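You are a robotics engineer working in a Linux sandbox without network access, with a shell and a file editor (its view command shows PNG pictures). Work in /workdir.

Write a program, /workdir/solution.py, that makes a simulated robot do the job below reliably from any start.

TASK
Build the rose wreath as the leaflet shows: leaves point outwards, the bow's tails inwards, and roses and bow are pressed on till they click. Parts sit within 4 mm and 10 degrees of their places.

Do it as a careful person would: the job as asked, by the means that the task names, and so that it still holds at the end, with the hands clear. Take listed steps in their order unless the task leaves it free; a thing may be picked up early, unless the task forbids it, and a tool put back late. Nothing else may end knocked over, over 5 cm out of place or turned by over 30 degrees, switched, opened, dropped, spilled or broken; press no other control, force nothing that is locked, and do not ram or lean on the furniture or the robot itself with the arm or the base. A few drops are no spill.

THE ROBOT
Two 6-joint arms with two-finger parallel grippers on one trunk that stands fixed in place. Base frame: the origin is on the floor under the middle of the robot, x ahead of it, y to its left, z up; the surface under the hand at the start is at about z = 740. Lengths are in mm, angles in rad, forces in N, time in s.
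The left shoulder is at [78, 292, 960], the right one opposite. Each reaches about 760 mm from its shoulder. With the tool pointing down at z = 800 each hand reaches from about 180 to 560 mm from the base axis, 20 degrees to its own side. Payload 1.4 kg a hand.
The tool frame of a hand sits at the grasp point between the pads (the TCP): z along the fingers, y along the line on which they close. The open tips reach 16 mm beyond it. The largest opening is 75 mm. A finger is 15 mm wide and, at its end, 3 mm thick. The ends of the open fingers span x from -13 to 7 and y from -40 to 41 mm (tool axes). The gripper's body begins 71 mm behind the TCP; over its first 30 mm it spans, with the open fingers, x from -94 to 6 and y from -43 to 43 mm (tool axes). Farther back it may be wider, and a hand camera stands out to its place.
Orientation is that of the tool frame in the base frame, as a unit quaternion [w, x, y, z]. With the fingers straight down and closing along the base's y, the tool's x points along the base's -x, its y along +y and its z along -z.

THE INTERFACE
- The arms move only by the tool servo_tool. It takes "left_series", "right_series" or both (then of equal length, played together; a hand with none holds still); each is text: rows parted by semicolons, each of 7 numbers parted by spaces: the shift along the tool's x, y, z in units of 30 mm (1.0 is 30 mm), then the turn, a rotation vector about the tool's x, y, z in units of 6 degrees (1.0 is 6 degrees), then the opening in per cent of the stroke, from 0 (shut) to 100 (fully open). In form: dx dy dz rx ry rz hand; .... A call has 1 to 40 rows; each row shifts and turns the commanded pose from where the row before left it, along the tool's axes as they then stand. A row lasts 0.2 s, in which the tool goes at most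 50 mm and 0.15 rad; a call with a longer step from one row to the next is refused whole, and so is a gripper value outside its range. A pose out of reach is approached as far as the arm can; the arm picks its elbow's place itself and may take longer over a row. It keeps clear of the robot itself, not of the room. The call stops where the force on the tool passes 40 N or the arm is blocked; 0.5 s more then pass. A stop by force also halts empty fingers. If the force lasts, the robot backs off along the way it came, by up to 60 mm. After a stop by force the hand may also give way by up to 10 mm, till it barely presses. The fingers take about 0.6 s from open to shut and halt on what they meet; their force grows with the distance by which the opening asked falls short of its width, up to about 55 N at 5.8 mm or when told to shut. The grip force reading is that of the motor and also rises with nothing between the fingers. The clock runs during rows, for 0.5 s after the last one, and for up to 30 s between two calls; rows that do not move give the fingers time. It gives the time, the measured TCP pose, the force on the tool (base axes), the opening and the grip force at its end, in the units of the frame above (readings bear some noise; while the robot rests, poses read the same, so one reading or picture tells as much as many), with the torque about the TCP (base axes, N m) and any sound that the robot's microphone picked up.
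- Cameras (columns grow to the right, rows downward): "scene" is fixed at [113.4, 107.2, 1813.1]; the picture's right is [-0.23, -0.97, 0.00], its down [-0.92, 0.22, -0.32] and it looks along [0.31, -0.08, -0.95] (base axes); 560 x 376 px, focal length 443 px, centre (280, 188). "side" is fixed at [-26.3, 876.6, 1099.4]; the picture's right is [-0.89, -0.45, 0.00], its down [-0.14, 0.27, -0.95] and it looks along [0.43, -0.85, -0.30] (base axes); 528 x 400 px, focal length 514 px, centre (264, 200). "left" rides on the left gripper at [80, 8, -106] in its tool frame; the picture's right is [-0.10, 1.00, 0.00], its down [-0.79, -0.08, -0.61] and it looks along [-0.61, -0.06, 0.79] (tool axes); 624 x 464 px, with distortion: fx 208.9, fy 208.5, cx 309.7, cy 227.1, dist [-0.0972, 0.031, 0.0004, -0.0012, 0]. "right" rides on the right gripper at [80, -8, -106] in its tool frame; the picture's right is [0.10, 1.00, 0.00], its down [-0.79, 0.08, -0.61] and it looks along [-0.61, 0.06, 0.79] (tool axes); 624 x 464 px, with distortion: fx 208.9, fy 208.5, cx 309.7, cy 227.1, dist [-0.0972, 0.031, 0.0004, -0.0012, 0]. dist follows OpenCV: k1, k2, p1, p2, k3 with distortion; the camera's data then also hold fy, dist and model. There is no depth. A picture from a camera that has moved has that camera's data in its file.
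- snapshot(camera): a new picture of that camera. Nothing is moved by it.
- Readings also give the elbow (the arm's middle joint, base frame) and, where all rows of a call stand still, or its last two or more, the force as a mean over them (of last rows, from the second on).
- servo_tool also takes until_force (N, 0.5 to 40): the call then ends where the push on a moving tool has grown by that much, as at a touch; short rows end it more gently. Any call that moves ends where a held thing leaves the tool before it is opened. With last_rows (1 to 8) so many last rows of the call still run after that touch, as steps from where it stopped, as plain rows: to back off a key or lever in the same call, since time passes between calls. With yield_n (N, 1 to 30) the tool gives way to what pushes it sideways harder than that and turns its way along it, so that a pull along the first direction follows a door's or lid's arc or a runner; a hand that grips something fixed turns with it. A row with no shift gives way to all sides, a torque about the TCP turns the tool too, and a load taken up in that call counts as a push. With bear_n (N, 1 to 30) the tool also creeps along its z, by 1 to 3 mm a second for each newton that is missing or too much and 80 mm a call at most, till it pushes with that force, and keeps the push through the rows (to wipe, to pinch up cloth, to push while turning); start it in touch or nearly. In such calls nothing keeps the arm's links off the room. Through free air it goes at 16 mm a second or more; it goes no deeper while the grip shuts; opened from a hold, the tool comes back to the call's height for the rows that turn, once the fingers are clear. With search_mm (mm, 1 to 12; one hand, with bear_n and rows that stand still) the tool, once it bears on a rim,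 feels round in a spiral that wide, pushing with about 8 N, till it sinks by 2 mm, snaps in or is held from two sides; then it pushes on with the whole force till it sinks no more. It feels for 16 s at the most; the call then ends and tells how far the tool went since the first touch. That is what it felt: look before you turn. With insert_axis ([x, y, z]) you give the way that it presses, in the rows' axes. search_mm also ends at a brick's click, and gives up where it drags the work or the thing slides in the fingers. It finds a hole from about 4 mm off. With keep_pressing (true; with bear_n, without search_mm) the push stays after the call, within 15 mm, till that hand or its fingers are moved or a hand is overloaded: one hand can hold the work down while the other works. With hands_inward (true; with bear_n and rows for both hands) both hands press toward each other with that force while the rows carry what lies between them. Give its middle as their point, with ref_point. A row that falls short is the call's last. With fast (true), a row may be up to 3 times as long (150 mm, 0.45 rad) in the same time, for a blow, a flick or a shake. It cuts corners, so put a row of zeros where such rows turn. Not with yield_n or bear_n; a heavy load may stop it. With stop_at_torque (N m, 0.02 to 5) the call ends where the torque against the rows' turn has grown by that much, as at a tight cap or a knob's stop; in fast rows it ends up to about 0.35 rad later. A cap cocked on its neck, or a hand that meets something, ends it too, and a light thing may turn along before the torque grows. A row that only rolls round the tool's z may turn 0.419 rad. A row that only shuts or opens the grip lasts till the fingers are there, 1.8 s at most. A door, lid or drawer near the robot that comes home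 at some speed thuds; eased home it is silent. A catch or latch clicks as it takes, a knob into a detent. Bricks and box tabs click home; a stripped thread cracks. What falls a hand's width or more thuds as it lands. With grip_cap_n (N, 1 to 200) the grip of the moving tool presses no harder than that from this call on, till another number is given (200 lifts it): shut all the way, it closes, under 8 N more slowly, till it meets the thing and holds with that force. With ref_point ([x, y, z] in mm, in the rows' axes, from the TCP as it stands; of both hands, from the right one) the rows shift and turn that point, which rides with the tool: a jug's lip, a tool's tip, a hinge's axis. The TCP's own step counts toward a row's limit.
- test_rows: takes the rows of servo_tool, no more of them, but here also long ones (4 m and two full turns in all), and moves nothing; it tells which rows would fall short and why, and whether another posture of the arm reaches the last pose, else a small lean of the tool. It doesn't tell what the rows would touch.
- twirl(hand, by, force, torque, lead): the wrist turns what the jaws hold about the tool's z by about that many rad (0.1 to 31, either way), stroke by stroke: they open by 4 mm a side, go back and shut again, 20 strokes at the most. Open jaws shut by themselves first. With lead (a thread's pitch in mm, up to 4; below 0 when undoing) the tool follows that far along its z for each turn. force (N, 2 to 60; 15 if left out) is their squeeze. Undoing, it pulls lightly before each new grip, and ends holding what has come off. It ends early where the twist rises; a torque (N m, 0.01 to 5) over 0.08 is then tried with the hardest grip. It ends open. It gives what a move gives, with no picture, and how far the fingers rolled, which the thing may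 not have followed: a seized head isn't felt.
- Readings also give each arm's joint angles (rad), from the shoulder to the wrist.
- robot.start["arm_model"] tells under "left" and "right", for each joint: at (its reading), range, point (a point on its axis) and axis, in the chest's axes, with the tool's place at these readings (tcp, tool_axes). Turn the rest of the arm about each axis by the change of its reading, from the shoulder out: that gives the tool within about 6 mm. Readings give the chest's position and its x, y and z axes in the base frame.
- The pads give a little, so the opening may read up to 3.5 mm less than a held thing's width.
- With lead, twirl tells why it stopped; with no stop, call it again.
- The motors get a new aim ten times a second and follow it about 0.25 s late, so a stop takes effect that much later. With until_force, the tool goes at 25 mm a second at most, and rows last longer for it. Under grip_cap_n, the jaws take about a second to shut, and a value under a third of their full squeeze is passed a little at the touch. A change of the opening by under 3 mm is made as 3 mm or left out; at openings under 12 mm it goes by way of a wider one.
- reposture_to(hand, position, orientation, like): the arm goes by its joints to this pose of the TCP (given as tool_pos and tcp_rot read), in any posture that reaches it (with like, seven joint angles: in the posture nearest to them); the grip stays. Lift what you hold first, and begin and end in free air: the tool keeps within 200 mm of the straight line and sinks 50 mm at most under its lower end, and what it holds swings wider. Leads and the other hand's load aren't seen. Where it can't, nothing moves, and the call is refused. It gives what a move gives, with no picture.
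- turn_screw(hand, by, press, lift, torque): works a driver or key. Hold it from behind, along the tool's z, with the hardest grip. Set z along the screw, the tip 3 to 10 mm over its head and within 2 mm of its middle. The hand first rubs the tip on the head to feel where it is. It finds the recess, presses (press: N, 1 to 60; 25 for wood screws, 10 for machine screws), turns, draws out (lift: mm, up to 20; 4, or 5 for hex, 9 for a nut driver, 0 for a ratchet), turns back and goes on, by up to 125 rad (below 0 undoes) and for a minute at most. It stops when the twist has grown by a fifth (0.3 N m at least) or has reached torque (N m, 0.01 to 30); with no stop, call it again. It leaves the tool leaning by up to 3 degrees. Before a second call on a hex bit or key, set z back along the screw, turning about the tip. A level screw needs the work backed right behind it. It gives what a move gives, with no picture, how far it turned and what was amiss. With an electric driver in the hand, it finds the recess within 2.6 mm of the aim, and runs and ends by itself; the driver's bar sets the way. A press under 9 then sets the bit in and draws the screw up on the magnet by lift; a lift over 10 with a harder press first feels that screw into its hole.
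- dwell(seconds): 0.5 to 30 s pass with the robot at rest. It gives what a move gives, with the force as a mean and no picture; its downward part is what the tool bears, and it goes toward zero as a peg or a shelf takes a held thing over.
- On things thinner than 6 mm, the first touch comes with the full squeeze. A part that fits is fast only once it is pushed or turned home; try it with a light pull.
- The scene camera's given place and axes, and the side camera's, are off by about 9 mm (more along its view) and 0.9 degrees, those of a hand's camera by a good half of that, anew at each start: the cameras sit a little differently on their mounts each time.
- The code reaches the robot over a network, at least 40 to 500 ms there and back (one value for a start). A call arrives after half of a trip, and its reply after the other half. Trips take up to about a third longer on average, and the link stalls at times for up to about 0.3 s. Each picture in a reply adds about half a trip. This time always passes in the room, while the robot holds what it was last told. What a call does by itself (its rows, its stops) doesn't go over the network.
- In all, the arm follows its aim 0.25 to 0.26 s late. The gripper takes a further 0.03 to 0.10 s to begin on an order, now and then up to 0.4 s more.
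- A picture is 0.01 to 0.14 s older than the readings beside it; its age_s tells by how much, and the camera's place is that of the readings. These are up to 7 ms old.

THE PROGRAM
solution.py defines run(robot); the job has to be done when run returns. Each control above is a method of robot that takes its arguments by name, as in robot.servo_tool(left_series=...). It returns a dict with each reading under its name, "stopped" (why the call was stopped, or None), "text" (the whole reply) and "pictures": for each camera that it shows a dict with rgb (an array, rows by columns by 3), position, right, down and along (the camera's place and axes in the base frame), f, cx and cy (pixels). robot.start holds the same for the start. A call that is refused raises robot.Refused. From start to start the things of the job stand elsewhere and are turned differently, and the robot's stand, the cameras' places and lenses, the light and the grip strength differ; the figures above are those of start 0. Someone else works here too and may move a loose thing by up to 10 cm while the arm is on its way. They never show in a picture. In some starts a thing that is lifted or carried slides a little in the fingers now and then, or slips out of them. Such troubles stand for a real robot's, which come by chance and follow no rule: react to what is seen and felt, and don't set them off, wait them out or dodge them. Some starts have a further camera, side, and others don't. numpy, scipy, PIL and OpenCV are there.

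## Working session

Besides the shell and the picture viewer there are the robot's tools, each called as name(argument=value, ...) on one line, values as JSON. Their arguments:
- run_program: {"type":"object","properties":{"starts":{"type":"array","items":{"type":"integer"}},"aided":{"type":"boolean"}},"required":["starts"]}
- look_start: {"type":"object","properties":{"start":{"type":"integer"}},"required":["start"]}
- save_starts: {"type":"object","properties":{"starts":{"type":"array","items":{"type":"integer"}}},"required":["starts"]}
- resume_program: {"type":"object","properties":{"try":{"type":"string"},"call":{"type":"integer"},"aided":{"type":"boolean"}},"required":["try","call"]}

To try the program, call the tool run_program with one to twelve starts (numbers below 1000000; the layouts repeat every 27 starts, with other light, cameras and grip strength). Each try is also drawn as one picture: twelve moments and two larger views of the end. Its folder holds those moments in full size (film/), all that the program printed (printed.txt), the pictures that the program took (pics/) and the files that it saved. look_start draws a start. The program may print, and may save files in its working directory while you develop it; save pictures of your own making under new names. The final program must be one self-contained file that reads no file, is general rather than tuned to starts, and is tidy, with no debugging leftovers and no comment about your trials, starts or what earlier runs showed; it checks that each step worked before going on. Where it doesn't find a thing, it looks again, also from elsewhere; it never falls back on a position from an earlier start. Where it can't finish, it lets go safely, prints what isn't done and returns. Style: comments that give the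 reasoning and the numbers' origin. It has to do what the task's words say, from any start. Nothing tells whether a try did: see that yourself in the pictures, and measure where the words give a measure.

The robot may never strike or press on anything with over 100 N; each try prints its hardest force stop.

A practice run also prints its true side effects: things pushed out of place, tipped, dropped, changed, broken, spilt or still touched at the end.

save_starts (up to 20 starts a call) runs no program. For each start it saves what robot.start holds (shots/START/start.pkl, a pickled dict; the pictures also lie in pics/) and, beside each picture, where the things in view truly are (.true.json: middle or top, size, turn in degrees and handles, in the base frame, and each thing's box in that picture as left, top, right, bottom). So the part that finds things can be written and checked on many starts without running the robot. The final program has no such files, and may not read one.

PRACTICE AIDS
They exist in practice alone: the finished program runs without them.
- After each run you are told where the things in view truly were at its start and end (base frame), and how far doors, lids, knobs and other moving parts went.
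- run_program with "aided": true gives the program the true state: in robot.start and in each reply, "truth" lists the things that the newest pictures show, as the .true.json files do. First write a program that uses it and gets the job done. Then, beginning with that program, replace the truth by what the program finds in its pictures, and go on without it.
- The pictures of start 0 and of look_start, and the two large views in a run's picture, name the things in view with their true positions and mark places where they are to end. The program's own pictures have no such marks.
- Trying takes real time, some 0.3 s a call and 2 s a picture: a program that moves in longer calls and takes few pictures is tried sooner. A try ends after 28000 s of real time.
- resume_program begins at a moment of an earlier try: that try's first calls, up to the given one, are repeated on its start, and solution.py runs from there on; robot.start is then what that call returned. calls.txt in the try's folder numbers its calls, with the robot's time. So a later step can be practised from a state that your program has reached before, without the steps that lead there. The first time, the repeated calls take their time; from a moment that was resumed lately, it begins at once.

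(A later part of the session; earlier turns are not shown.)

```bash
cd /workdir && cat src/a_base.py src/b_arm.py
```

```text
"""Builds the rose wreath in the leaflet's order: four arcs, five leaves, three orange and three white roses, and the bow.

The arms' readings are centimetres off and the fits allow about a millimetre, so everything rests on the hand cameras:
- Pictures of the two grey boards calibrate each arm and its camera, and show where the table is free.
- The parts are found by their colours, and measured by fitting their outlines to the edges in several pictures.
- A planner picks arm, grasp and seat.  A part that lies badly is first put down elsewhere, turned over or pushed.
- While one hand fits a part, the other hand's camera watches.  Arcs and leaves are judged by how deep they have sunk,
  roses and bow by their click, and each of the leaflet's steps is looked over before the next one is begun.
- Whatever goes wrong raises Trouble; the part is then looked for afresh, and the step is taken up again.

Lengths are in mm, angles in rad and forces in N; a pose is a 4x4 matrix.
"""
import contextlib
import copy
import functools
import itertools
import re

import cv2
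import numpy as np
from scipy.linalg import block_diag
from scipy.spatial.distance import cdist
from scipy.spatial.transform import Rotation

def say(*a): pass  #DEV
def mark(*a, **k): pass  #DEV
def note(*a): pass  #DEV
def checkpoint(*a): pass  #DEV
DEG = np.pi / 180
UP = np.array([0.0, 0.0, 1.0])
TABLE, BOARD_TOP = 740.0, 754.0  # the table's height is given, and the boards on it measure 14 mm
RANDOM = np.random.default_rng(0)
TOOL_DOWN = np.diag([-1.0, 1.0, -1.0])  # fingers straight down, closing along the base's y


# ---------------------------------------------------------------- geometry

def rot(vector):
    return cv2.Rodrigues(np.asarray(vector, float))[0]


def rotvec(R):
    return Rotation.from_matrix(R).as_rotvec()


def rot_x(angle):
    return rot([angle, 0, 0])


def rot_y(angle):
    return rot([0, angle, 0])


def rot_z(angle):
    return rot([0, 0, angle])


def pose(R=None, p=(0, 0, 0)):
    T = np.eye(4)
    if R is not None:
        T[:3, :3] = R
    T[:3, 3] = p
    return T


def inv(T):
    return pose(T[:3, :3].T, -T[:3, :3].T @ T[:3, 3])


def apply(T, points):
    return np.asarray(points, float) @ T[:3, :3].T + T[:3, 3]


def shifted(T, offset):
    return pose(T[:3, :3], T[:3, 3] + offset)


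def unit(v):
    return v / np.maximum(np.linalg.norm(v, axis=-1, keepdims=True), 1e-9)


def wrap(angle): return (angle + np.pi) % (2 * np.pi) - np.pi  #DEV
def gap(A, B):
    """Distance and angle between two poses."""
    return np.linalg.norm(A[:3, 3] - B[:3, 3]), np.linalg.norm(rotvec(A[:3, :3].T @ B[:3, :3]))


def nudge(T, move, pivot):
    """Turn a pose about a pivot by move[3:], then shift it by move[:3]."""
    R = rot(move[3:])
    return pose(R, pivot - R @ pivot + move[:3]) @ T


def twist(A, B, pivot):
    """The move that nudges A into B."""
    D = B @ inv(A)
    return np.r_[apply(D, pivot) - pivot, rotvec(D[:3, :3])]


def screws(axes, points, pivot):
    """The moves at a pivot that unit turns about some axes make, as columns."""
    return np.vstack([np.cross(axes, pivot - points).T, np.transpose(axes)])


def freedoms(T, pivot):
    """The moves at a pivot that unit shifts along, and unit turns about, a frame's own axes make."""
    return np.hstack([np.vstack([T[:3, :3], np.zeros((3, 3))]), screws(T[:3, :3].T, T[:3, 3], pivot)])


def small(move):
    return pose(rot(move[3:]), move[:3])


def heading_of(T):
    return np.arctan2(T[1, 0], T[0, 0])


def tilt_of(T):
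    return np.arccos(np.clip(T[..., 2, 2], -1, 1))


def between(A, B, share):
    turn = rot(rotvec(B[:3, :3] @ A[:3, :3].T) * share)
    return pose(turn @ A[:3, :3], A[:3, 3] + share * (B[:3, 3] - A[:3, 3]))


def line(A, B, step):
    """Poses from A (left out) to B, at most a step and 0.12 rad apart."""
    distance, angle = gap(A, B)
    count = int(max(distance / step, angle / 0.12)) + 1
    return np.array([between(A, B, (i + 1) / count) for i in range(count)])


class Kinematics:
    """One arm: a yaw joint, three parallel pitch joints, a sideways wrist joint and a roll."""

    JOINTS = [0, 1, 3, 4, 5, 6]  # the third of the seven readings is always zero
    SQUARE = np.array([0, 0, 1, 1, 1, 0]) * np.pi / 2  # arm straight ahead, tool straight down

    def __init__(self, model, chest):
        self.at = np.array(model["at"])[self.JOINTS]
        self.points = np.array(model["point"])[self.JOINTS] + chest
        self.axes = unit(np.array(model["axis"])[self.JOINTS])
        self.tool = pose(Rotation.from_matrix(np.array(model["tool_axes"]).T).as_matrix(), np.array(model["tcp"]) + chest)
        self.low, self.high = np.array(model["range"])[self.JOINTS].T
        # Restate the arm in its square posture, in which the inverse has a closed form.
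        tool, self.points, axes = self.chain(self.SQUARE)
        self.at, self.axes, self.tool = self.SQUARE, np.round(axes), pose(TOOL_DOWN, tool[:3, 3])
        self.signs = self.axes.sum(1)
        self.foot = self.points[0, :2]
        wrist = np.array([self.points[5, 0], self.foot[1], self.points[4, 2]])
        self.wrist_in_tool = apply(inv(self.tool), wrist)
        plane = np.c_[self.points[1:4, 0] - self.foot[0], self.points[1:4, 2]]
        self.shoulder = plane[0]
        self.links = np.array([plane[1] - plane[0], plane[2] - plane[1], [wrist[0] - self.foot[0], wrist[2]] - plane[2]])

    def chain(self, q):
        """The tool's pose, and a point on and the direction of each joint's axis."""
        T, points, axes = np.eye(4), [], []
        for point, axis, angle in zip(self.points, self.axes, q - self.at):
            points.append(apply(T, point))
            axes.append(T[:3, :3] @ axis)
            R = rot(axis * angle)
            T = T @ pose(R, point - R @ point)
        return T @ self.tool, np.array(points), np.array(axes)

    def forward(self, q):
        return self.chain(q)[0]

    def jacobian(self, q):
        T, points, axes = self.chain(q)
        return screws(axes, points, T[:3, 3])

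    def inverse(self, T):
        """Joint angles for one pose or a stack of them; where it is too short, the arm is stretched out."""
        R, p = T[..., :3, :3], T[..., :3, 3]
        wrist = p + R @ self.wrist_in_tool
        dx, dy = wrist[..., 0] - self.foot[0], wrist[..., 1] - self.foot[1]
        azimuth = np.arctan2(dy, dx)
        c, s = np.cos(azimuth)[..., None], np.sin(azimuth)[..., None]
        M = R @ TOOL_DOWN
        row_x, row_y, row_z = c * M[..., 0, :] + s * M[..., 1, :], c * M[..., 1, :] - s * M[..., 0, :], M[..., 2, :]
        lean = -np.arcsin(np.clip(row_y[..., 2], -1, 1))
        pitch = np.arctan2(row_x[..., 2], row_z[..., 2])
        roll = np.arctan2(row_y[..., 0], row_y[..., 1])
        lengths = np.linalg.norm(self.links, axis=1)
        rests = np.arctan2(self.links[:, 0], self.links[:, 1])
        out = np.hypot(dx, dy) - lengths[2] * np.sin(rests[2] + pitch) - self.shoulder[0]
        up = wrist[..., 2] - lengths[2] * np.cos(rests[2] + pitch) - self.shoulder[1]
        bend = np.arccos(np.clip((out ** 2 + up ** 2 - lengths[0] ** 2 - lengths[1] ** 2) / (2 * lengths[0] * lengths[1]), -1, 1))
        upper = np.arctan2(out, up) - np.arctan2(lengths[1] * np.sin(bend), lengths[0] + lengths[1] * np.cos(bend))
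        first, second = upper - rests[0], bend - rests[1] + rests[0]
        return np.stack([azimuth, first, second, pitch - first - second, lean, roll], -1) * self.signs + self.at

    def margin(self, q):
        """How far the joints are from their stops, and the elbow from 0.3 rad short of stretched out; at -0.1 either is used up."""
        stretched = self.at[2] - np.arctan2(*self.links[1]) + np.arctan2(*self.links[0])
        stops = np.minimum(q - self.low, self.high - q).min(-1)
        return np.minimum(np.minimum(stops, 4 * stops - 0.18), (q[..., 2] - stretched - 0.3) / 2)

    def reaches(self, q):
        return self.margin(q).min() > -0.11
# ---------------------------------------------------------------- the arms

class Trouble(Exception):
    """A step did not work; it is begun again from a fresh look."""


FAILURES = (Trouble, ValueError, IndexError, cv2.error)  # the last three come from a fit or a choice with nothing to go by


class Arm:
    """One arm: where its tool truly is, and how to bring it to a place in spite of the friction in its joints."""

    BIAS = np.array([0.0, 2.0, 3.0, 0.0, 0.0, 0.0]) / 1000  # the middle of each joint's friction band, reading minus command
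    STIFFNESS = np.array([80.0, 80, 80, 20, 10, 10])  # N m per rad, from the torques read while pressing
    STILL = np.array([0.7, 0.7, 1.0, 1.5, 2.0, 4.0]) / 1000  # smaller joint moves (0.3 mm at the tool) are left out
    # The errors of the readings, as usual value and spread: six numbers each for the joints' zeros, their backlash
    # and their sag per metre of lever, and for the seats of the shoulder and of the camera.
    USUAL = np.r_[np.zeros(6), -0.003, -0.002, -0.0005, -0.0005, -0.0013, -0.0008, np.zeros(18)]
    SPREAD = np.r_[[0.04] * 6, [0.0007] * 6, 1e-6, 0.02, 0.05, 0.05, 0.02, 1e-6,
                   4, 3, 4, 0.006, 0.018, 0.006, 5, 5, 6, 0.007, 0.007, 0.007]

    def __init__(self, robot, side):
        self.robot, self.side, self.sign = robot, side, 1 if side == "left" else -1
        self.kin = Kinematics(robot.start["arm_model"][side], np.array(robot.start["chest position"]))
        self.shoulder = pose(None, [*self.kin.foot, self.kin.shoulder[1]])
        self.errors = self.USUAL.copy()
        self.slack = np.zeros(6)  # the side of its backlash on which each joint lies, -1 to 1
        self.opening = 100.0
        self.load = self.grasp = None  # the part in the fingers, and the grasp's number
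        self.hold = self.anchor = None  # its pose in the tool frame: as last seen, and as it was last known from all sides
        self.dropped = self.clicked = False
        self.parking = pose(rot_z(0.9 * self.sign) @ TOOL_DOWN, [200, 520 * self.sign, 930])  # out of the scene camera's way
        self.q = None
        self.take(robot.start)
        self.command = self.read
        self.mount = inv(self.read) @ camera_pose(robot.start["pictures"][side])

    # ---- where it is

    def take(self, reply):
        self.reply = reply
        w, x, y, z = reply[self.side + "_tcp_rot"]
        self.note(pose(Rotation.from_quat([x, y, z, w]).as_matrix(), reply[self.side + "_tool_pos"]))
        self.width = reply[self.side + "_width"]
        self.force = np.array(reply.get(self.side + "_mean force", reply[self.side + "_ft_force"]))
        self.clicked |= bool(re.search("snap|click", str(reply.get("heard"))))

    def note(self, read):
        q = self.kin.inverse(read)
        if self.q is not None:
            self.slack = np.clip(self.slack + (q - self.q) / 0.004, -1, 1)
        self.read, self.q = read, q

    def seat(self):
        return self.shoulder @ small(self.errors[18:24]) @ inv(self.shoulder)

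    def bends(self, q, slack):
        """What each of the joints' 18 errors is multiplied by."""
        return np.array([np.ones(6), slack, self.kin.jacobian(q)[2] / 1000])

    def bend(self, q, slack):
        return (self.bends(q, slack) * self.errors[:18].reshape(3, 6)).sum(0)

    @property
    def tool(self):
        return self.seat() @ self.kin.forward(self.q + self.bend(self.q, self.slack))

    @property
    def eye(self):
        """The camera in the tool frame."""
        return self.mount @ small(self.errors[24:])

    def camera(self, q, slack):
        """The camera's true pose at these readings, and its move for a unit of each error."""
        bends, seat = self.bends(q, slack), self.seat()
        tool, points, axes = self.kin.chain(q + (bends * self.errors[:18].reshape(3, 6)).sum(0))
        T = seat @ tool @ self.eye
        joints = screws(axes @ seat[:3, :3].T, apply(seat, points), T[:3, 3])
        return T, np.hstack([*(joints * bends[:, None]), freedoms(self.shoulder, T[:3, 3]), freedoms(T, T[:3, 3])])

    def posture(self, T):
        """Readings at which the tool truly has this pose (or these poses), without the backlash."""
        q = self.kin.inverse(inv(self.seat()) @ T)
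        return q - self.bend(np.reshape(q, (-1, 6))[-1], np.zeros(6))

    def room(self, T):
        return self.kin.margin(self.posture(T))

    # ---- moving

    def band(self, q):
        """A joint only starts once its command leads by enough to break its friction, so it rests within a band round the command.

        These are the half widths, from steps to and fro; they grow with the weight that the shoulder and the wrist bear."""
        angles = (q - self.kin.at) * self.kin.signs
        upper, pitch, side = np.abs(np.sin([angles[1], angles[1:4].sum(), angles[4]]))
        return np.array([7, 16 + 14 * upper, 15, 11 + 9.5 * pitch, 11 + 8 * side, 10.5]) / 1000

    def send(self, poses, lag=50.0):
        """Play commanded poses, cut into rows within the limits of 50 mm and 0.15 rad; the tool may stay behind by lag."""
        rows = [self.command]
        for T in poses:
            start = rows[-1]
            distance, angle = gap(start, T)
            count = int(max(distance / 48, angle / 0.145)) + 1
            rows += [between(start, T, (i + 1) / count) for i in range(count)]
        for begin in range(1, len(rows), 40):
            series, command = [], self.command
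            for T in rows[begin:begin + 40]:
                step = inv(command) @ T
                move = np.r_[step[:3, 3].round(1), rotvec(step[:3, :3]).round(3)]  # the robot keeps no finer steps
                series.append(" ".join(f"{x:.6f}" for x in [*move[:3] / 30, *move[3:] / (6 * DEG), self.opening]))
                command = command @ small(move)
            try:
                self.take(self.robot.servo_tool(**{self.side + "_series": "; ".join(series)}))
            except self.robot.Refused as refusal:
                raise Trouble("a move was refused: %s" % refusal) from refusal
            self.command = command
            if self.reply["stopped"]:
                self.stopped(rows[begin - 1:])
            if max(np.multiply(gap(self.read, self.command), [1, 300])) > lag:
                behind = (self.read - self.command)[:3, 3]
                # Either something holds the hand back, and the strain is to be taken off, or the robot has cut the rows short.
                if np.linalg.norm(behind) > 25 and self.force @ unit(behind) > 4 and "out of reach" not in self.reply["text"]:
                    self.send([self.read] * 3, np.inf)
                    raise Trouble("the %s arm is held up" % self.side)
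                self.command = self.read
                raise Trouble("the %s arm fell short" % self.side)

    def stopped(self, rows):
        """After a stop the command is the measured pose, or lies on that row's line as far along as the tool got."""
        why, self.command = self.reply["stopped"], self.read
        told = re.search(r"row (\d+)", why)
        if told and "measured" not in why:
            start, end = rows[min(int(told[1]), len(rows) - 1) - 1:][:2]
            way = unit(end[:3, 3] - start[:3, 3])
            self.command = shifted(start, way * ((self.read - start)[:3, 3] @ way))
        self.dropped |= "left the tool" in why
        raise Trouble(why)

    def follow(self, path, lead=1.0, rest=2, touching=False, trim=0.0):
        """Run through postures, each joint's command leading by its friction band, and by a trim if one is given."""
        if not self.kin.reaches(path[-1]):
            raise Trouble("a place is out of the %s arm's reach" % self.side)
        before, band = self.q, self.band(path[-1])
        held = np.clip(self.kin.inverse(self.command) - self.q + self.BIAS, -0.6 * band, 0.6 * band)
        poses, way, run = [], np.zeros(6), np.zeros(6)
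        for q in path:
            moves = np.abs(q - before) > self.STILL
            turned = moves & (np.sign(q - before) != way)
            way = np.where(moves, np.sign(q - before), way)
            run = np.where(turned, 0, run) + np.where(moves, np.abs(q - before), 0)
            before = np.where(moves, q, before)
            poses.append(self.kin.forward(before - self.BIAS + np.where(way == 0, held, lead * way * band + trim)))
        self.send(poses + poses[-1:] * rest)
        # The command is not reported.  A joint that has run rests at the edge of its band, which shows it.
        aim = self.kin.inverse(self.command)
        miss = self.q - self.BIAS + way * band - aim
        self.command = self.kin.forward(aim + np.where(run > 0.03, np.where(np.abs(miss) > 0.015, 0.7, 0.25) * miss, 0) * (not touching))

    def go(self, T, within=None, step=40.0, touching=False, done=None):
        """Move along a straight line; with a tolerance, stop a little short and then settle."""
        if within is None or not self.near(T, 4):
            path = self.posture(line(self.tool, T, step))
            self.follow(path - self.errors[6:12] * np.sign(path[-1] - self.q), 1.0 if within is None else 0.85, touching=touching)
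        if within is not None:
            self.settle(T, within, done or (lambda: self.near(T, within)))

    def near(self, T, within):
        distance, angle = gap(self.tool, T)
        return max(distance, 70 * angle) < within

    def settle(self, T, within, done):
        """Nudge each joint's command till the tool is near enough; a joint that must turn back first crosses its band."""
        goal, moved, band = self.posture(T), np.ones(6, bool), self.band(self.q)
        for _ in range(10):
            if done() or not self.kin.reaches(goal):
                break
            miss = goal - self.q - self.errors[6:12] * self.slack
            if _ > 5: say("      settle", (miss * 1000).round(), ((self.kin.inverse(self.command) - self.q + self.BIAS) * 1000).round(), self.force)  #DEV
            lead = self.kin.inverse(self.command) - self.q + self.BIAS
            way, before = np.sign(miss), self.q
            pushed = np.maximum(way * lead + np.abs(miss) * 0.8 + np.where(moved, 0, 0.12 * band), 0.6 * band + 0.6 * np.abs(miss))
            wanted = np.abs(miss) > self.STILL * within * 1.2
            lead = np.where(wanted, way * np.minimum(pushed, 1.7 * band + np.abs(miss)), np.clip(lead, -0.6 * band, 0.6 * band))
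            aim = self.kin.forward(self.q - self.BIAS + lead)
            self.send([between(self.command, aim, 0.7)] + [aim] * 3)
            moved = ~wanted | (way * (self.q - before) > 0.3 * np.abs(miss))

    def stroke(self, A, B, trim):
        """Move slowly from one pose to another; gives the trim that would have ended it exactly there."""
        path = self.posture(line(A, B, 3))
        self.follow(path, touching=True, trim=trim)
        return trim + path[-1] - self.q

    def swoop(self, point):
        """How a point in the hand moves for a turn of the shoulder that takes it down."""
        _, joints, axes = self.kin.chain(self.q)
        return np.cross(axes[1], point - joints[1])

    def sink(self, point, depth):
        """Lower a point in the hand by the shoulder alone, till it is so much deeper or is held up.

        The way is slanted, but true to 0.3 mm; if all joints take part, their friction bends it by 1 to 3 mm."""
        rest, band, lever = self.q, self.band(self.q)[1], -self.swoop(point)[2]
        own, sunk, lead = apply(inv(self.tool), point), 0.0, 0.8 * band
        while sunk < depth - 0.7 and lead < 1.7 * band + depth / lever:
            step, before = min(depth - sunk, 4.0), sunk
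            lead += step / lever
            aim = self.kin.forward(rest - self.BIAS + lead * np.eye(6)[1])
            self.send([between(self.command, aim, 0.7)] + [aim] * 3)
            sunk = (point - apply(self.tool, own))[2]
            say("      sink %.1f lead %.0f" % (sunk, lead * 1000), self.force)  #DEV
            if before > 1.2 and sunk - before < 0.25 * step:
                break

    def swing(self, T):
        """Move with all joints turning evenly, which never leaves their ranges."""
        goal = self.posture(T)
        count = int(np.abs((goal - self.q) * [1, 1, 1, 0.8, 0.6, 0.6]).max() / 0.07) + 1
        self.follow(np.linspace(self.q, goal, count + 1)[1:])

    def grip(self, width):
        self.opening = np.clip(width / 0.75, 0, 100)
        self.send([self.command] * 5, np.inf)

    def strain(self, point, force):
        """How far each joint's command has to lie past its place for the hand to push on a point with a force."""
        read, joints, axes = self.kin.chain(self.q)
        return force @ screws(axes, joints, apply(read @ inv(self.tool), point))[:3] / 1000 / self.STIFFNESS

    def press(self, point, forces):
        """Push a point of the held part straight down, harder and harder, till it clicks; strained so, the wrist does not tilt."""
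        rest, strain = self.q, self.strain(point, -UP)
        with contextlib.suppress(Trouble):  # so far from its command, the arm may be stopped as blocked
            for force in forces:
                if not self.clicked:
                    self.send([self.kin.forward(rest + force * strain)] * 5, np.inf)
                    say('      press', force, self.force.round(1), ((self.q - rest) * 1000).round(), self.reply.get("heard"))  #DEV
        self.send([self.kin.forward(rest)] * 4)
```

```bash
cd /workdir && cat src/c_vision.py src/d_shapes.py
```

```text
# ---------------------------------------------------------------- pictures

PAINTS = ("green", "red", "orange", "white")
ROUGH, FINE = (8, 5, 3, 2, 2), (5, 3, 2, 2)  # how far from an outline edges are looked for, in pixels, round by round


def ramp(x, zero, one):
    return np.clip((x - zero) / (one - zero), 0, 1)


def camera_pose(picture):
    axes = np.array([picture["right"], picture["down"], picture["along"]]).T
    return pose(Rotation.from_matrix(axes).as_matrix(), picture["position"])


def sample(image, pixels):
    """An image's values between its pixels."""
    flat = np.reshape(pixels, (-1, 2)).astype(np.float32)
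    width = min(max(len(flat), 1), 4096)
    padded = np.resize(flat, (len(flat) // width + 1, width, 2))
    values = cv2.remap(image, padded, None, cv2.INTER_LINEAR, borderMode=cv2.BORDER_REPLICATE)
    return values.reshape(-1, *image.shape[2:])[:len(flat)].reshape(np.shape(pixels)[:-1] + image.shape[2:]).astype(np.float32)


class View:
    """One picture, the pose of its camera, and how much each pixel looks like each material."""

    def __init__(self, picture, T=None, wood=None, board=0.0):
        self.picture, self.rgb = picture, picture["rgb"]
        self.size = np.array(self.rgb.shape[1::-1])
        self.focal = np.array([picture["f"], picture.get("fy", picture["f"])])
        self.centre = np.array([picture["cx"], picture["cy"]])
        self.dist = np.array(picture.get("dist", [0] * 5), float)
        self.T = camera_pose(picture) if T is None else T
        self.hidden = np.zeros(self.rgb.shape[:2], np.uint8)
        # Log colour ratios do not change with brightness; the bare table top sets their zero, which removes the cast.
        log = np.log(cv2.GaussianBlur(self.rgb.astype(np.float32), (0, 0), 0.6) + 5)
        tint = np.dstack([log[..., 0] - log[..., 1], log[..., 2] - log[..., 1], log[..., 1]])
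        if wood is None:  # a third or more of the table before the robot is bare, and only a few parts on it are yellower
            pixels, seen = self.sees(at_height(grid(np.arange(300, 650, 10), np.arange(-480, 500, 10)), TABLE))
            samples = sample(tint, pixels[seen])[:, :2]
            wood = np.median(samples[np.argsort(samples @ [-1, 1])[:len(samples) * 2 // 5]], 0)
        table = (np.hypot(tint[..., 0] - wood[0], tint[..., 1] - wood[1]) < 0.14) & (tint[..., 2] > 4.2)
        self.wood = np.median(tint[table, :2], 0) if table.mean() > 0.03 else wood
        self.tint = ((tint - np.r_[self.wood, 0].astype(np.float32)) * 4096).astype(np.int16)
        self.board = board  # how much bluer than the table a board is
        self.paints = {}

    def like(self, names, pixels):
        """For each material named, how much these pixels look like it, from 0 to 1.

        The ramps span the gaps between the materials' log colour ratios, as measured in pictures of them."""
        red, blue, light = np.moveaxis(sample(self.tint, pixels) / 4096, -1, 0)
        green = lambda: ramp(red + 0.45 * np.clip(blue, 0, 1), -0.12, -0.36)
        grey = lambda: ramp(blue, 0.12, 0.26) * ramp(np.abs(red + 0.2), 0.3, 0.17) * ramp(light, 3.3, 3.9)
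        rules = {
            "green": green,
            "orange": lambda: ramp(red, 0.15, 0.45) * ramp(blue, -0.1, -0.5),
            "red": lambda: ramp(red, 0.3, 0.7) * ramp(blue, -0.1, 0.15),
            "grey": grey,
            "white": lambda: grey() * ramp(blue - red - self.board, -0.025, -0.07),
            "wood": lambda: ramp(np.hypot(red, blue), 0.22, 0.12),
            "table": lambda: ramp(np.hypot(red, blue), 0.16, 0.08),  # the same, for its sunny and shady parts alike, but strictly
            "brass": lambda: ramp(red - blue, -0.25, 0.3),
            # The rest only serve to find edges along a row of pixels.
            "black": lambda: -light,
            "greens": lambda: green() * (1 + ramp(red, -0.7, -1.15)),  # a leaf's is deeper than an arc's
            "dark": lambda: ramp(light - light.max(-1, keepdims=True), -0.25, -0.7),
            "any": lambda: np.stack([(blue - red) / 0.16, light / 0.9, red / 0.5], -1)}
        return [rules[name]() for name in names]

    def board_tints(self, points):
        """How much bluer than the table the grey at these points is."""
        pixels, seen = self.sees(points)
        red, blue, _ = sample(self.tint, pixels).T / 4096
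        return (blue - red)[seen & (self.like(["grey"], pixels)[0] > 0.9)]

    def paint(self, name):
        """The same for the whole picture, from 0 to 255."""
        if name not in self.paints:
            self.paints[name] = (255 * self.like([name], np.indices(self.size).T)[0]).astype(np.uint8)
        return self.paints[name]

    def pixels(self, local):
        """Pixels of points given in the camera's own frame."""
        xy = local[..., :2] / np.maximum(local[..., 2:], 1.0)
        x, y = xy[..., 0], xy[..., 1]
        r2 = np.minimum(x * x + y * y, 6.0)
        k1, k2, p1, p2, _ = self.dist
        bent = xy * (1 + r2 * (k1 + k2 * r2))[..., None]
        bent += np.stack([2 * p1 * x * y + p2 * (r2 + 2 * x * x), p1 * (r2 + 2 * y * y) + 2 * p2 * x * y], -1)
        return bent * self.focal + self.centre

    def project(self, points):
        return self.pixels((np.asarray(points, float) - self.T[:3, 3]) @ self.T[:3, :3])

    def inside(self, pixels, border=2):
        return ((pixels > border) & (pixels < self.size - 1 - border)).all(-1)

    def shows(self, pixels, border=2):
        return self.inside(pixels, border) & (sample(self.hidden, pixels) == 0)

    def sees(self, points):
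        """The pixels of points, and whether the picture shows them."""
        local = (np.asarray(points, np.float32) - self.T[:3, 3].astype(np.float32)) @ self.T[:3, :3].astype(np.float32)
        pixels = self.pixels(local)
        return pixels, self.shows(pixels) & (local[..., 2] > 20)

    def behind(self, things):
        """A copy in which these shapes, each with its pose, count as hidden."""
        view, cover = copy.copy(self), np.zeros_like(self.hidden)
        for shape, T in things:
            shape.draw(self, T, cover, value=255)
        view.hidden = self.hidden | cv2.dilate(cover, cv2.getStructuringElement(cv2.MORPH_ELLIPSE, (5, 5)))
        return view


def thin(points, spacing):
    return points[np.unique(np.round(points / spacing), axis=0, return_index=True)[1]]


class Shape:
    """A rigid thing as triangle meshes, each of one material, from which its outline in any view follows."""

    def __init__(self, pieces, spacing=2.0):
        self.materials = sorted({material for material, _, _ in pieces})
        self.convex = len(pieces) == 1
        offsets = np.cumsum([0] + [len(points) for _, points, _ in pieces])
        self.vertices = np.vstack([points for _, points, _ in pieces]).astype(float)
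        self.faces = np.vstack([np.array(faces) + offset for (_, _, faces), offset in zip(pieces, offsets)])
        self.face_material = np.concatenate([[self.materials.index(m)] * len(faces) for m, _, faces in pieces])
        self.inlaid = np.isin(np.array(self.materials)[self.face_material], ["brass", "dark"])  # always seen on top
        self.painted = np.isin(np.array(self.materials)[self.face_material], PAINTS)
        corners = self.vertices[self.faces]
        self.middles = corners.mean(1)
        crossed = np.cross(corners[:, 1] - corners[:, 0], corners[:, 2] - corners[:, 0])
        self.normals, self.areas = unit(crossed), np.linalg.norm(crossed, axis=1) / 2
        sides = {}
        for face, triangle in enumerate(self.faces):
            for a, b in zip(triangle, np.roll(triangle, 1)):
                sides.setdefault((min(a, b), max(a, b)), []).append(face)
        marks = []  # points along every edge that can be an outline: an open border or a fold
        for (a, b), faces in sides.items():
            if len(faces) == 1 or self.normals[faces[0]] @ self.normals[faces[1]] < 0.9999:
                count = max(1, round(np.linalg.norm(self.vertices[a] - self.vertices[b]) / spacing))
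                marks += [(a, b, (i + 0.5) / count, faces[0], faces[-1]) for i in range(count)]
        a, b, share, first, second = (np.array(column) for column in zip(*marks))
        along = self.vertices[b] - self.vertices[a]
        self.marks, self.mark_faces = self.vertices[a] + along * share[:, None], np.c_[first, second]
        self.tangents = unit(along)
        self.lengths = np.linalg.norm(along, axis=1) / np.maximum(1, np.round(np.linalg.norm(along, axis=1) / spacing))
        self.middle = (self.vertices.min(0) + self.vertices.max(0)) / 2

    def surface(self):
        """Points about 1.5 mm apart all over the faces."""
        points = [self.vertices]
        for a, b, c in self.vertices[self.faces]:
            count = int(max(np.linalg.norm(b - a), np.linalg.norm(c - a))) + 1
            u, v = np.mgrid[:count + 1, :count + 1].reshape(2, -1, 1) / count
            points.append((a + u * (b - a) + v * (c - a))[(u + v)[:, 0] < 1.001])
        return thin(np.vstack(points), 1.5)

    def sparse(self):
        return thin(self.surface, 5.0)

    def size(self):
        return np.linalg.norm(self.sparse - self.middle, axis=1).mean()

    def corners(self):
        """The corners of the coloured faces, and from each the way into the thing."""
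        corners = thin(self.vertices[np.unique(self.faces[self.painted])], 6)
        return corners, unit(np.array([self.surface[np.linalg.norm(self.surface - corner, axis=1) < 6].mean(0) - corner for corner in corners]))

    def spots(self):
        """For each coloured material, points spread evenly over its faces."""
        areas = self.areas * self.painted
        faces = np.searchsorted(np.cumsum(areas), (np.arange(70) + 0.5) / 70 * areas.sum())
        points = np.einsum("nk,nki->ni", np.random.default_rng(0).dirichlet([0.7] * 3, 70), self.vertices[self.faces[faces]])
        return {self.materials[m]: points[self.face_material[faces] == m] for m in np.unique(self.face_material[faces])}

    def draw(self, view, T, image, corner=(0, 0), scale=1.0, value=None):
        """Paint the shape, far faces first; a pixel gets its material's number, counted from 1."""
        local = apply(inv(view.T) @ T, self.vertices)
        pixels = np.clip((view.pixels(local) - corner) * scale * 16, -1e5, 1e5).round().astype(np.int32)[self.faces]
        depth = np.linalg.norm(local, axis=1)[self.faces].mean(1)
        order = np.argsort(self.inlaid * 1000.0 - depth)
        for face in order[(local[:, 2] > 5)[self.faces[order]].all(1)]:
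            cv2.fillConvexPoly(image, pixels[face], value or int(self.face_material[face]) + 1, cv2.LINE_8, 4)
        return image

    def outline(self, view, T):
        """Visible outline marks: their numbers, pixels, outward normals and materials."""
        to_camera = inv(view.T) @ T
        eye = inv(to_camera)[:3, 3]
        facing = (((eye - self.middles) * self.normals).sum(1) > 0)[self.mark_faces]
        chosen = np.flatnonzero((facing[:, 0] != facing[:, 1]) | (self.mark_faces[:, 0] == self.mark_faces[:, 1]))
        local = apply(to_camera, self.marks[chosen])
        pixels = view.pixels(local)
        seen = view.inside(pixels) & (local[:, 2] > 15)
        chosen, local, pixels = chosen[seen], local[seen], pixels[seen]
        if not len(chosen):
            return chosen, pixels, pixels, chosen
        faces = self.mark_faces[chosen, 0]
        tangents = self.tangents[chosen]
        along = unit(view.pixels(local + 0.1 * tangents @ to_camera[:3, :3].T) - pixels)
        normals = along[:, ::-1] * [1, -1]
        inward = unit(self.middles[faces] - self.marks[chosen]) @ to_camera[:3, :3].T
        normals *= -np.sign(((view.pixels(local + 0.1 * inward) - pixels) * normals).sum(1))[:, None]
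        materials = self.face_material[faces]
        if self.convex:
            return chosen, pixels, normals, materials
        corner, scale = pixels.min(0) - 4, 3.0
        image = self.draw(view, T, np.zeros(((pixels.max(0) + 4 - corner) * scale).astype(int)[::-1], np.uint8), corner, scale)
        inner, outer = (image[tuple(((pixels + step * normals - corner) * scale).round().astype(int).T[::-1])] for step in (-0.4, 1.0))
        seen = (inner == materials + 1) & (outer != inner)
        return chosen[seen], pixels[seen], normals[seen], materials[seen]


def find_edges(view, material, pixels, normals, reach):
    """Along each normal, the offset in pixels at which the material ends, and how clearly it does."""
    steps = np.arange(-reach - 3, reach + 3.01, 0.5)
    lines = pixels[:, None] + steps[:, None] * normals[:, None]
    values, = view.like([{"white": "any", "green": "greens"}.get(material, material)], lines)  # white hardly differs from a board
    total = np.cumsum(np.concatenate([0 * values[:, :1], values], 1), 1)
    inner, outer = (total[:, 6:-7] - total[:, :-13]) / 6, (total[:, 13:] - total[:, 7:-6]) / 6
    drop = inner - outer if values.ndim == 2 else np.minimum(np.linalg.norm(inner - outer, axis=2), 1.2) * 0.8
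    best = np.argmax(drop * np.exp(-0.5 * (steps[6:-6] / reach) ** 2), 1)
    rows = np.arange(len(best))
    offset, clear = steps[6:-6][best], drop[rows, best]
    # The exact edge is where the colours just inside and just outside are mixed half and half.
    across = np.arange(-2.5, 2.51, 0.5)
    for _ in range(2):
        colours = sample(view.rgb, pixels[:, None] + (offset[:, None] + across)[..., None] * normals[:, None])
        outside, deep, near = colours[:, -3:].mean(1), colours[:, :3].mean(1), colours[:, 2:5].mean(1)
        inside = np.where((((near - outside) ** 2 - (deep - outside) ** 2).sum(1) > 0)[:, None], near, deep)  # a stem is only two pixels wide
        contrast = ((inside - outside) ** 2).sum(1)
        mix = ((colours - outside[:, None]) * (inside - outside)[:, None]).sum(2) / np.maximum(contrast, 1)[:, None]
        offset = offset + np.clip(np.clip(mix[:, 2:-2], -0.1, 1.1).sum(1) * 0.5 - 1.75, -1, 1)
    found = pixels + offset[:, None] * normals
    free = view.shows(found, 3) & view.shows(pixels)
    return offset, ramp(clear, 0.2, 0.55) * ramp(np.sqrt(contrast), 6, 25) * free, free


def match(view, shape, T, reach):
    """Compare a shape's outline with a picture.

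    Gives for each mark its place, the gradient (pixels per mm) of its move along the normal, the offset to the
    edge found, that edge's clearness, the mark's length in pixels and whether nothing hides it."""
    chosen, pixels, normals, materials = shape.outline(view, T)
    offsets, clear, free = np.zeros(len(chosen)), np.zeros(len(chosen)), np.zeros(len(chosen), bool)
    for number in np.unique(materials):
        own = materials == number
        offsets[own], clear[own], free[own] = find_edges(view, shape.materials[number], pixels[own], normals[own], reach)
    points = apply(T, shape.marks[chosen])
    moves = (view.project(points + 0.05 * np.eye(3)[:, None]) - pixels) / 0.05
    lengths = np.linalg.norm(np.einsum("kni,nk->ni", moves, shape.tangents[chosen] @ T[:3, :3].T), axis=1) * shape.lengths[chosen]
    return points, (moves * normals).sum(2).T, offsets, clear, lengths, free


class Guess:
    """A shape's pose while it is being fitted, with the covariance of its move about a pivot away from the expected pose."""

    def __init__(self, shape, T, spread, views=(), pivot=None, trust=None, expected=None):
        self.shape, self.T, self.stiffness = shape, T, np.linalg.inv(spread)
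        self.expected = T if expected is None else expected
        self.pivot = apply(T, shape.middle) if pivot is None else pivot
        self.views, self.trust = [copy.copy(view) for view in views], trust
        self.met, self.shown = np.zeros((2, len(views)))  # outline in each picture, in pixels: on an edge, and in all

    @property
    def surprise(self):
        """How far it lies from the expected pose, in standard deviations."""
        move = twist(self.expected, self.T, self.pivot)
        return np.sqrt(move @ self.stiffness @ move)

    @property
    def share(self):
        return self.met.sum() / max(self.shown.sum(), 10)

    @property
    def best_share(self):
        """The same in the picture that shows the most of it; others may show it edge on, or against its own colour."""
        return self.met.max() / max(self.shown[self.met.argmax()], 10)


def fit(guesses, reaches, doubts=(), ties=()):
    """Move shapes till their outlines lie on the edges in their pictures, which all have in the same order.

    With doubts, one covariance for each picture, the cameras move too.  A tie is the numbers of two shapes with the same
    pivot, a frame on each and the covariance of the one in the other.  Gives what the pictures tell of the moves."""
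    cameras = [Guess(None, view.T, doubt, pivot=view.T[:3, 3]) for view, doubt in zip(guesses[0].views, doubts)]
    unknowns = guesses + cameras
    places = np.arange(6 * len(unknowns)).reshape(-1, 6)
    for reach in reaches:
        told, g = np.zeros((places.size, places.size)), np.zeros(places.size)
        for own, guess in zip(places, guesses):
            for number, view in enumerate(guess.views):
                points, moves, offsets, clear, lengths, free = match(view, guess.shape, guess.T, reach)
                lengths = np.minimum(lengths, 6) * (guess.trust(apply(inv(guess.T), points)) if guess.trust else 1)
                J, where = np.c_[moves, np.cross(points - guess.pivot, moves)], own
                if cameras:
                    J, where = np.c_[J, -moves, np.cross(moves, points - cameras[number].pivot)], np.r_[own, places[len(guesses) + number]]
                # Marks within some 20 pixels of each other err alike, hence the small weight of one pixel's length.
                weights = 0.05 * lengths * clear / ((reach / 4) ** 2 + offsets ** 2)
                told[np.ix_(where, where)] += J.T @ (J * weights[:, None])
                g[where] += J.T @ (weights * offsets)
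                guess.met[number], guess.shown[number] = lengths * clear @ np.exp(-0.5 * offsets ** 2), lengths @ free
        for i, j, first, second, play in ties:
            A, B, pivot = guesses[i].T @ first, guesses[j].T @ second, guesses[i].pivot
            weight, J = np.linalg.inv(freedoms(A, pivot) @ play @ freedoms(A, pivot).T), np.zeros((6, places.size))
            J[:, places[i]], J[:, places[j]] = np.eye(6), -np.eye(6)
            told, g = told + J.T @ weight @ J, g + J.T @ weight @ twist(A, B, pivot)
        g += np.concatenate([each.stiffness @ twist(each.T, each.expected, each.pivot) for each in unknowns])
        for each, move in zip(unknowns, np.linalg.solve(told + block_diag(*(each.stiffness for each in unknowns)), g)[places]):
            each.T = nudge(each.T, move, each.pivot)
        for guess in guesses:
            for view, camera in zip(guess.views, cameras):
                view.T = camera.T
    return told


def loose(shift, turn):
    """A covariance from the spreads of shift and turn, each one number or three."""
    return np.diag(np.r_[np.ones(3) * shift, np.ones(3) * turn] ** 2)
# ---------------------------------------------------------------- the things

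def prism(material, *layers):
    """A closed mesh over convex polygons with equally many corners."""
    n, points, faces = len(layers[0]), np.vstack(layers).astype(float), []
    top = len(points) - n
    for low in range(0, top, n):
        for i in range(n):
            a, b = low + i, low + (i + 1) % n
            faces += [[a, b, b + n], [a, b + n, a + n]]
    for i in range(1, n - 1):
        faces += [[0, i + 1, i], [top, top + i, top + i + 1]]
    faces = np.array(faces)
    outward = (np.cross(points[faces[:, 0]], points[faces[:, 1]]) * points[faces[:, 2]]).sum() > 0
    return material, points, faces if outward else faces[:, ::-1]


def at_height(points, z):
    return np.c_[np.array(points), np.full(len(points), z)]


def circle(radius, z, corners=12, middle=(0, 0)):
    angles = np.arange(corners) * 2 * np.pi / corners
    return at_height(np.c_[np.cos(angles), np.sin(angles)] * radius + middle, z)


def block(material, low, high):
    corners = [[low[0], low[1]], [high[0], low[1]], [high[0], high[1]], [low[0], high[1]]]
    return prism(material, at_height(corners, low[2]), at_height(corners, high[2]))


def polar(radius, degrees, ahead=0.0):
    return (rot_z(degrees * DEG) @ [radius, ahead, 0])[:2]


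# All sizes were measured from close pictures of the parts.  An arc's frame is at the middle of the ring, on the
# underside, with the arc across its x: the dovetail is at -45 degrees, the socket at +45.
RING_IN, RING_OUT, RING_MID, RING_TOP = 63.0, 97.2, 80.0, 13.6
PEG_TOP, SLOT_RADIUS, TAB = 21.6, 87.0, 11.3
PEGS = {"looped": [0.0], "plain": [-23.1, 23.1]}
SLOTS = {"looped": [-28.2, 28.2], "plain": [0.0]}
BOARD_HALF = np.array([130.2, 115.3])


def arc_pieces(kind, covered=()):
    """The body, dovetail, socket's jaws, pegs (but for those that are covered), slots and loop."""
    depth, pieces = 11.9, []
    rims = [[polar(np.sqrt(r * r - depth ** 2), 45, -depth)] + [polar(r, a) for a in (21.6, 8.6, -8.3, -21.2, -45)]
            for r in (RING_IN, RING_OUT)]
    for i in range(5):
        (near, far), ends = rims[0][i:i + 2], [np.arctan2(y, x) / DEG for x, y in rims[1][i:i + 2]]
        corners = [near] + [polar(RING_OUT, a) for a in np.linspace(*ends, 5)] + [far]
        pieces.append(prism("green", at_height(corners, 0), at_height(corners, RING_TOP)))

    def dovetail(chamfer, z):
        neck, head, length = 5.0 - chamfer, 8.5 - 1.5 * chamfer, 12.2 - chamfer
        return at_height([polar(RING_MID + u, -45, -v) for u, v in ((-neck, 0), (neck, 0), (head, length), (-head, length))], z)

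    pieces.append(prism("green", dovetail(1, 0), dovetail(0, 1.5), dovetail(0, RING_TOP - 1.5), dovetail(1, RING_TOP)))
    for side, radius, rim in ((-1, RING_IN, rims[0]), (1, RING_OUT, rims[1])):
        jaw = [polar(radius, 45), polar(RING_MID + side * 5.65, 45), polar(RING_MID + side * 9.55, 45, -depth), rim[0]]
        pieces.append(prism("green", at_height(jaw, 0), at_height(jaw, RING_TOP)))
    for angle in set(PEGS[kind]) - set(covered):
        layers = ((2.85, RING_TOP), (2.85, PEG_TOP - 1), (1.85, PEG_TOP))
        pieces.append(prism("brass", *(circle(r, z, 12, polar(RING_MID, angle)) for r, z in layers)))
    for angle in SLOTS[kind]:
        corners = [polar(SLOT_RADIUS + 1.75 * u, angle, 3.55 * v) for u, v in ((-1, -1), (1, -1), (1, 1), (-1, 1))]
        pieces.append(("dark", at_height(corners, RING_TOP + 0.02), [[0, 1, 2], [0, 2, 3]]))
    if kind == "looped":
        turn = np.linspace(-2.7, 2.7, 15)
        pieces.append(sheet("red", [at_height(np.c_[113 + 17 * np.cos(turn), 11.2 * np.sin(turn)], z) for z in (5, 12)]))
    return pieces


def sheet(material, grid):
    """An open mesh over a grid of points."""
    rows, columns = np.shape(grid)[:2]
    corners = [i * columns + j for i in range(rows - 1) for j in range(columns - 1)]
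    faces = [face for a in corners for face in ([a, a + columns, a + columns + 1], [a, a + columns + 1, a + 1])]
    return material, np.reshape(grid, (-1, 3)), faces


def leaf_pieces():
    """The frame is where the tab meets the collar, z up the stem and x towards the blades' tips."""
    pieces = [block("black", [-1.2, -2.95, -TAB], [1.2, 2.95, 0]), block("black", [-1.5, -3.45, 0], [1.5, 3.45, 8.5])]
    s = np.array([0, 0.08, 0.2, 0.34, 0.5, 0.66, 0.8, 0.92, 1])
    half = 9.39 * np.abs(np.sin(np.pi * s ** 0.85)) ** 0.83 + np.where(s == 0, 1.5, 0.15)
    rib = 7.49 + 27.25 * s - 16.24 * s * s + 1.59 * s * (1 - s) * (1 - 2 * s)
    blade = np.stack([np.c_[48.16 * s, k * half - 4 * s * (1 - s), rib + 0.14 * abs(k) * half] for k in (-1, 0, 1)], 1)
    blade = blade @ rot_z(0.32).T + [-1.07, 1.66, 0]
    return pieces + [sheet("green", blade * [1, side, 1]) for side in (-1, 1)]


def rose_pieces(colour):
    """The frame is at the mouth of the socket, z up through the flower."""
    profile = ((12.9, 7.6), (17.0, 15), (22.5, 19.3), (17.9, 27), (12.3, 30))
    return [prism("green", circle(13.1, 0, 20), circle(13.1, 7.6, 20)), prism(colour, *(circle(r, z, 20) for r, z in profile))]


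def bow_pieces():
    """The frame is at the mouth of the socket, z up, the tails towards -x."""
    knot = [(-6.8, 8), (-9.7, 18), (-6.8, 27), (0, 28), (6.8, 27), (9.7, 18), (6.8, 8)]
    loop = [(3, 16.8), (24.9, 8.4), (29.3, 11.1), (31.3, 16.5), (29.3, 22.7), (24.9, 25.8)]
    tail = [(-5.6, 2.9, 13.7, 4.6), (-18.4, 9.3, 13.6, 5.8), (-32.2, 16.2, 9.6, 7.3), (-46, 23, 13, 8.7)]
    pieces = [prism("red", circle(12.9, 0, 20), circle(12.9, 8, 20)), prism("red", *([[x, y, z] for x, z in knot] for y in (-7, 7)))]
    for side in (-1, 1):
        pieces.append(prism("red", *([[k * (3.4 + 0.276 * y), side * y, z] for y, z in loop] for k in (-1, 1))))
        pieces.append(sheet("red", [[[x + 0.42 * k * w, side * (y + 0.92 * k * w), z] for k in (-1, 1)] for x, y, z, w in tail]))
    return pieces


SHAPES = {"looped": Shape(arc_pieces("looped")), "plain": Shape(arc_pieces("plain")), "leaf": Shape(leaf_pieces(), 1.5),
          "orange": Shape(rose_pieces("orange")), "white": Shape(rose_pieces("white")), "bow": Shape(bow_pieces())}
BOARD = Shape([block("grey", [*-BOARD_HALF, 0], [*BOARD_HALF, BOARD_TOP - TABLE])], spacing=6)


@functools.lru_cache
def dressed(kind, roses):
    """An arc with roses, each given as its colour and angle.  They hide the pegs, and in their stead show how the ring is turned."""
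    seated = [(material, points + [*polar(RING_MID, angle), RING_TOP], faces) for colour, angle in roses for material, points, faces in rose_pieces(colour)]
    return Shape(arc_pieces(kind, [angle for _, angle in roses]) + seated)


def finger_piece(side):
    """One finger of a shut gripper in the tool frame: at each z its back, front, inner face and outer rib."""
    layers = ((12.8, -3.9, 6.6, 0.0, 2.8), (4, -13.2, 6.1, 0.1, 4.4), (-20, -34.3, 8.2, 1.3, 8.1),
              (-45, -56.2, 6.4, 2.8, 21.0), (-63.7, -94.4, 9.1, 3.1, 24.1))
    return prism("black", *(at_height(np.array([[back, inner], [front, inner], [front, outer], [back, inner + 2]]) * [1, side], z)
                            for z, back, front, inner, outer in layers))


def fingers(width):
    return [(material, points + [0, side * width / 2, 0], faces)
            for side in (-1, 1) for material, points, faces in [finger_piece(side)]]


@functools.lru_cache(maxsize=8)
def hand_shape(width):
    """What a hand hides in a picture: the fingers, the rail and the body."""
    half = max(50, width / 2 + 27)
    return Shape(fingers(width) + [block("black", [-95, -half, -85], [10, half, -57]),
                                   block("black", [-80, -35, -200], [-10, 35, -85])], spacing=50)
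```

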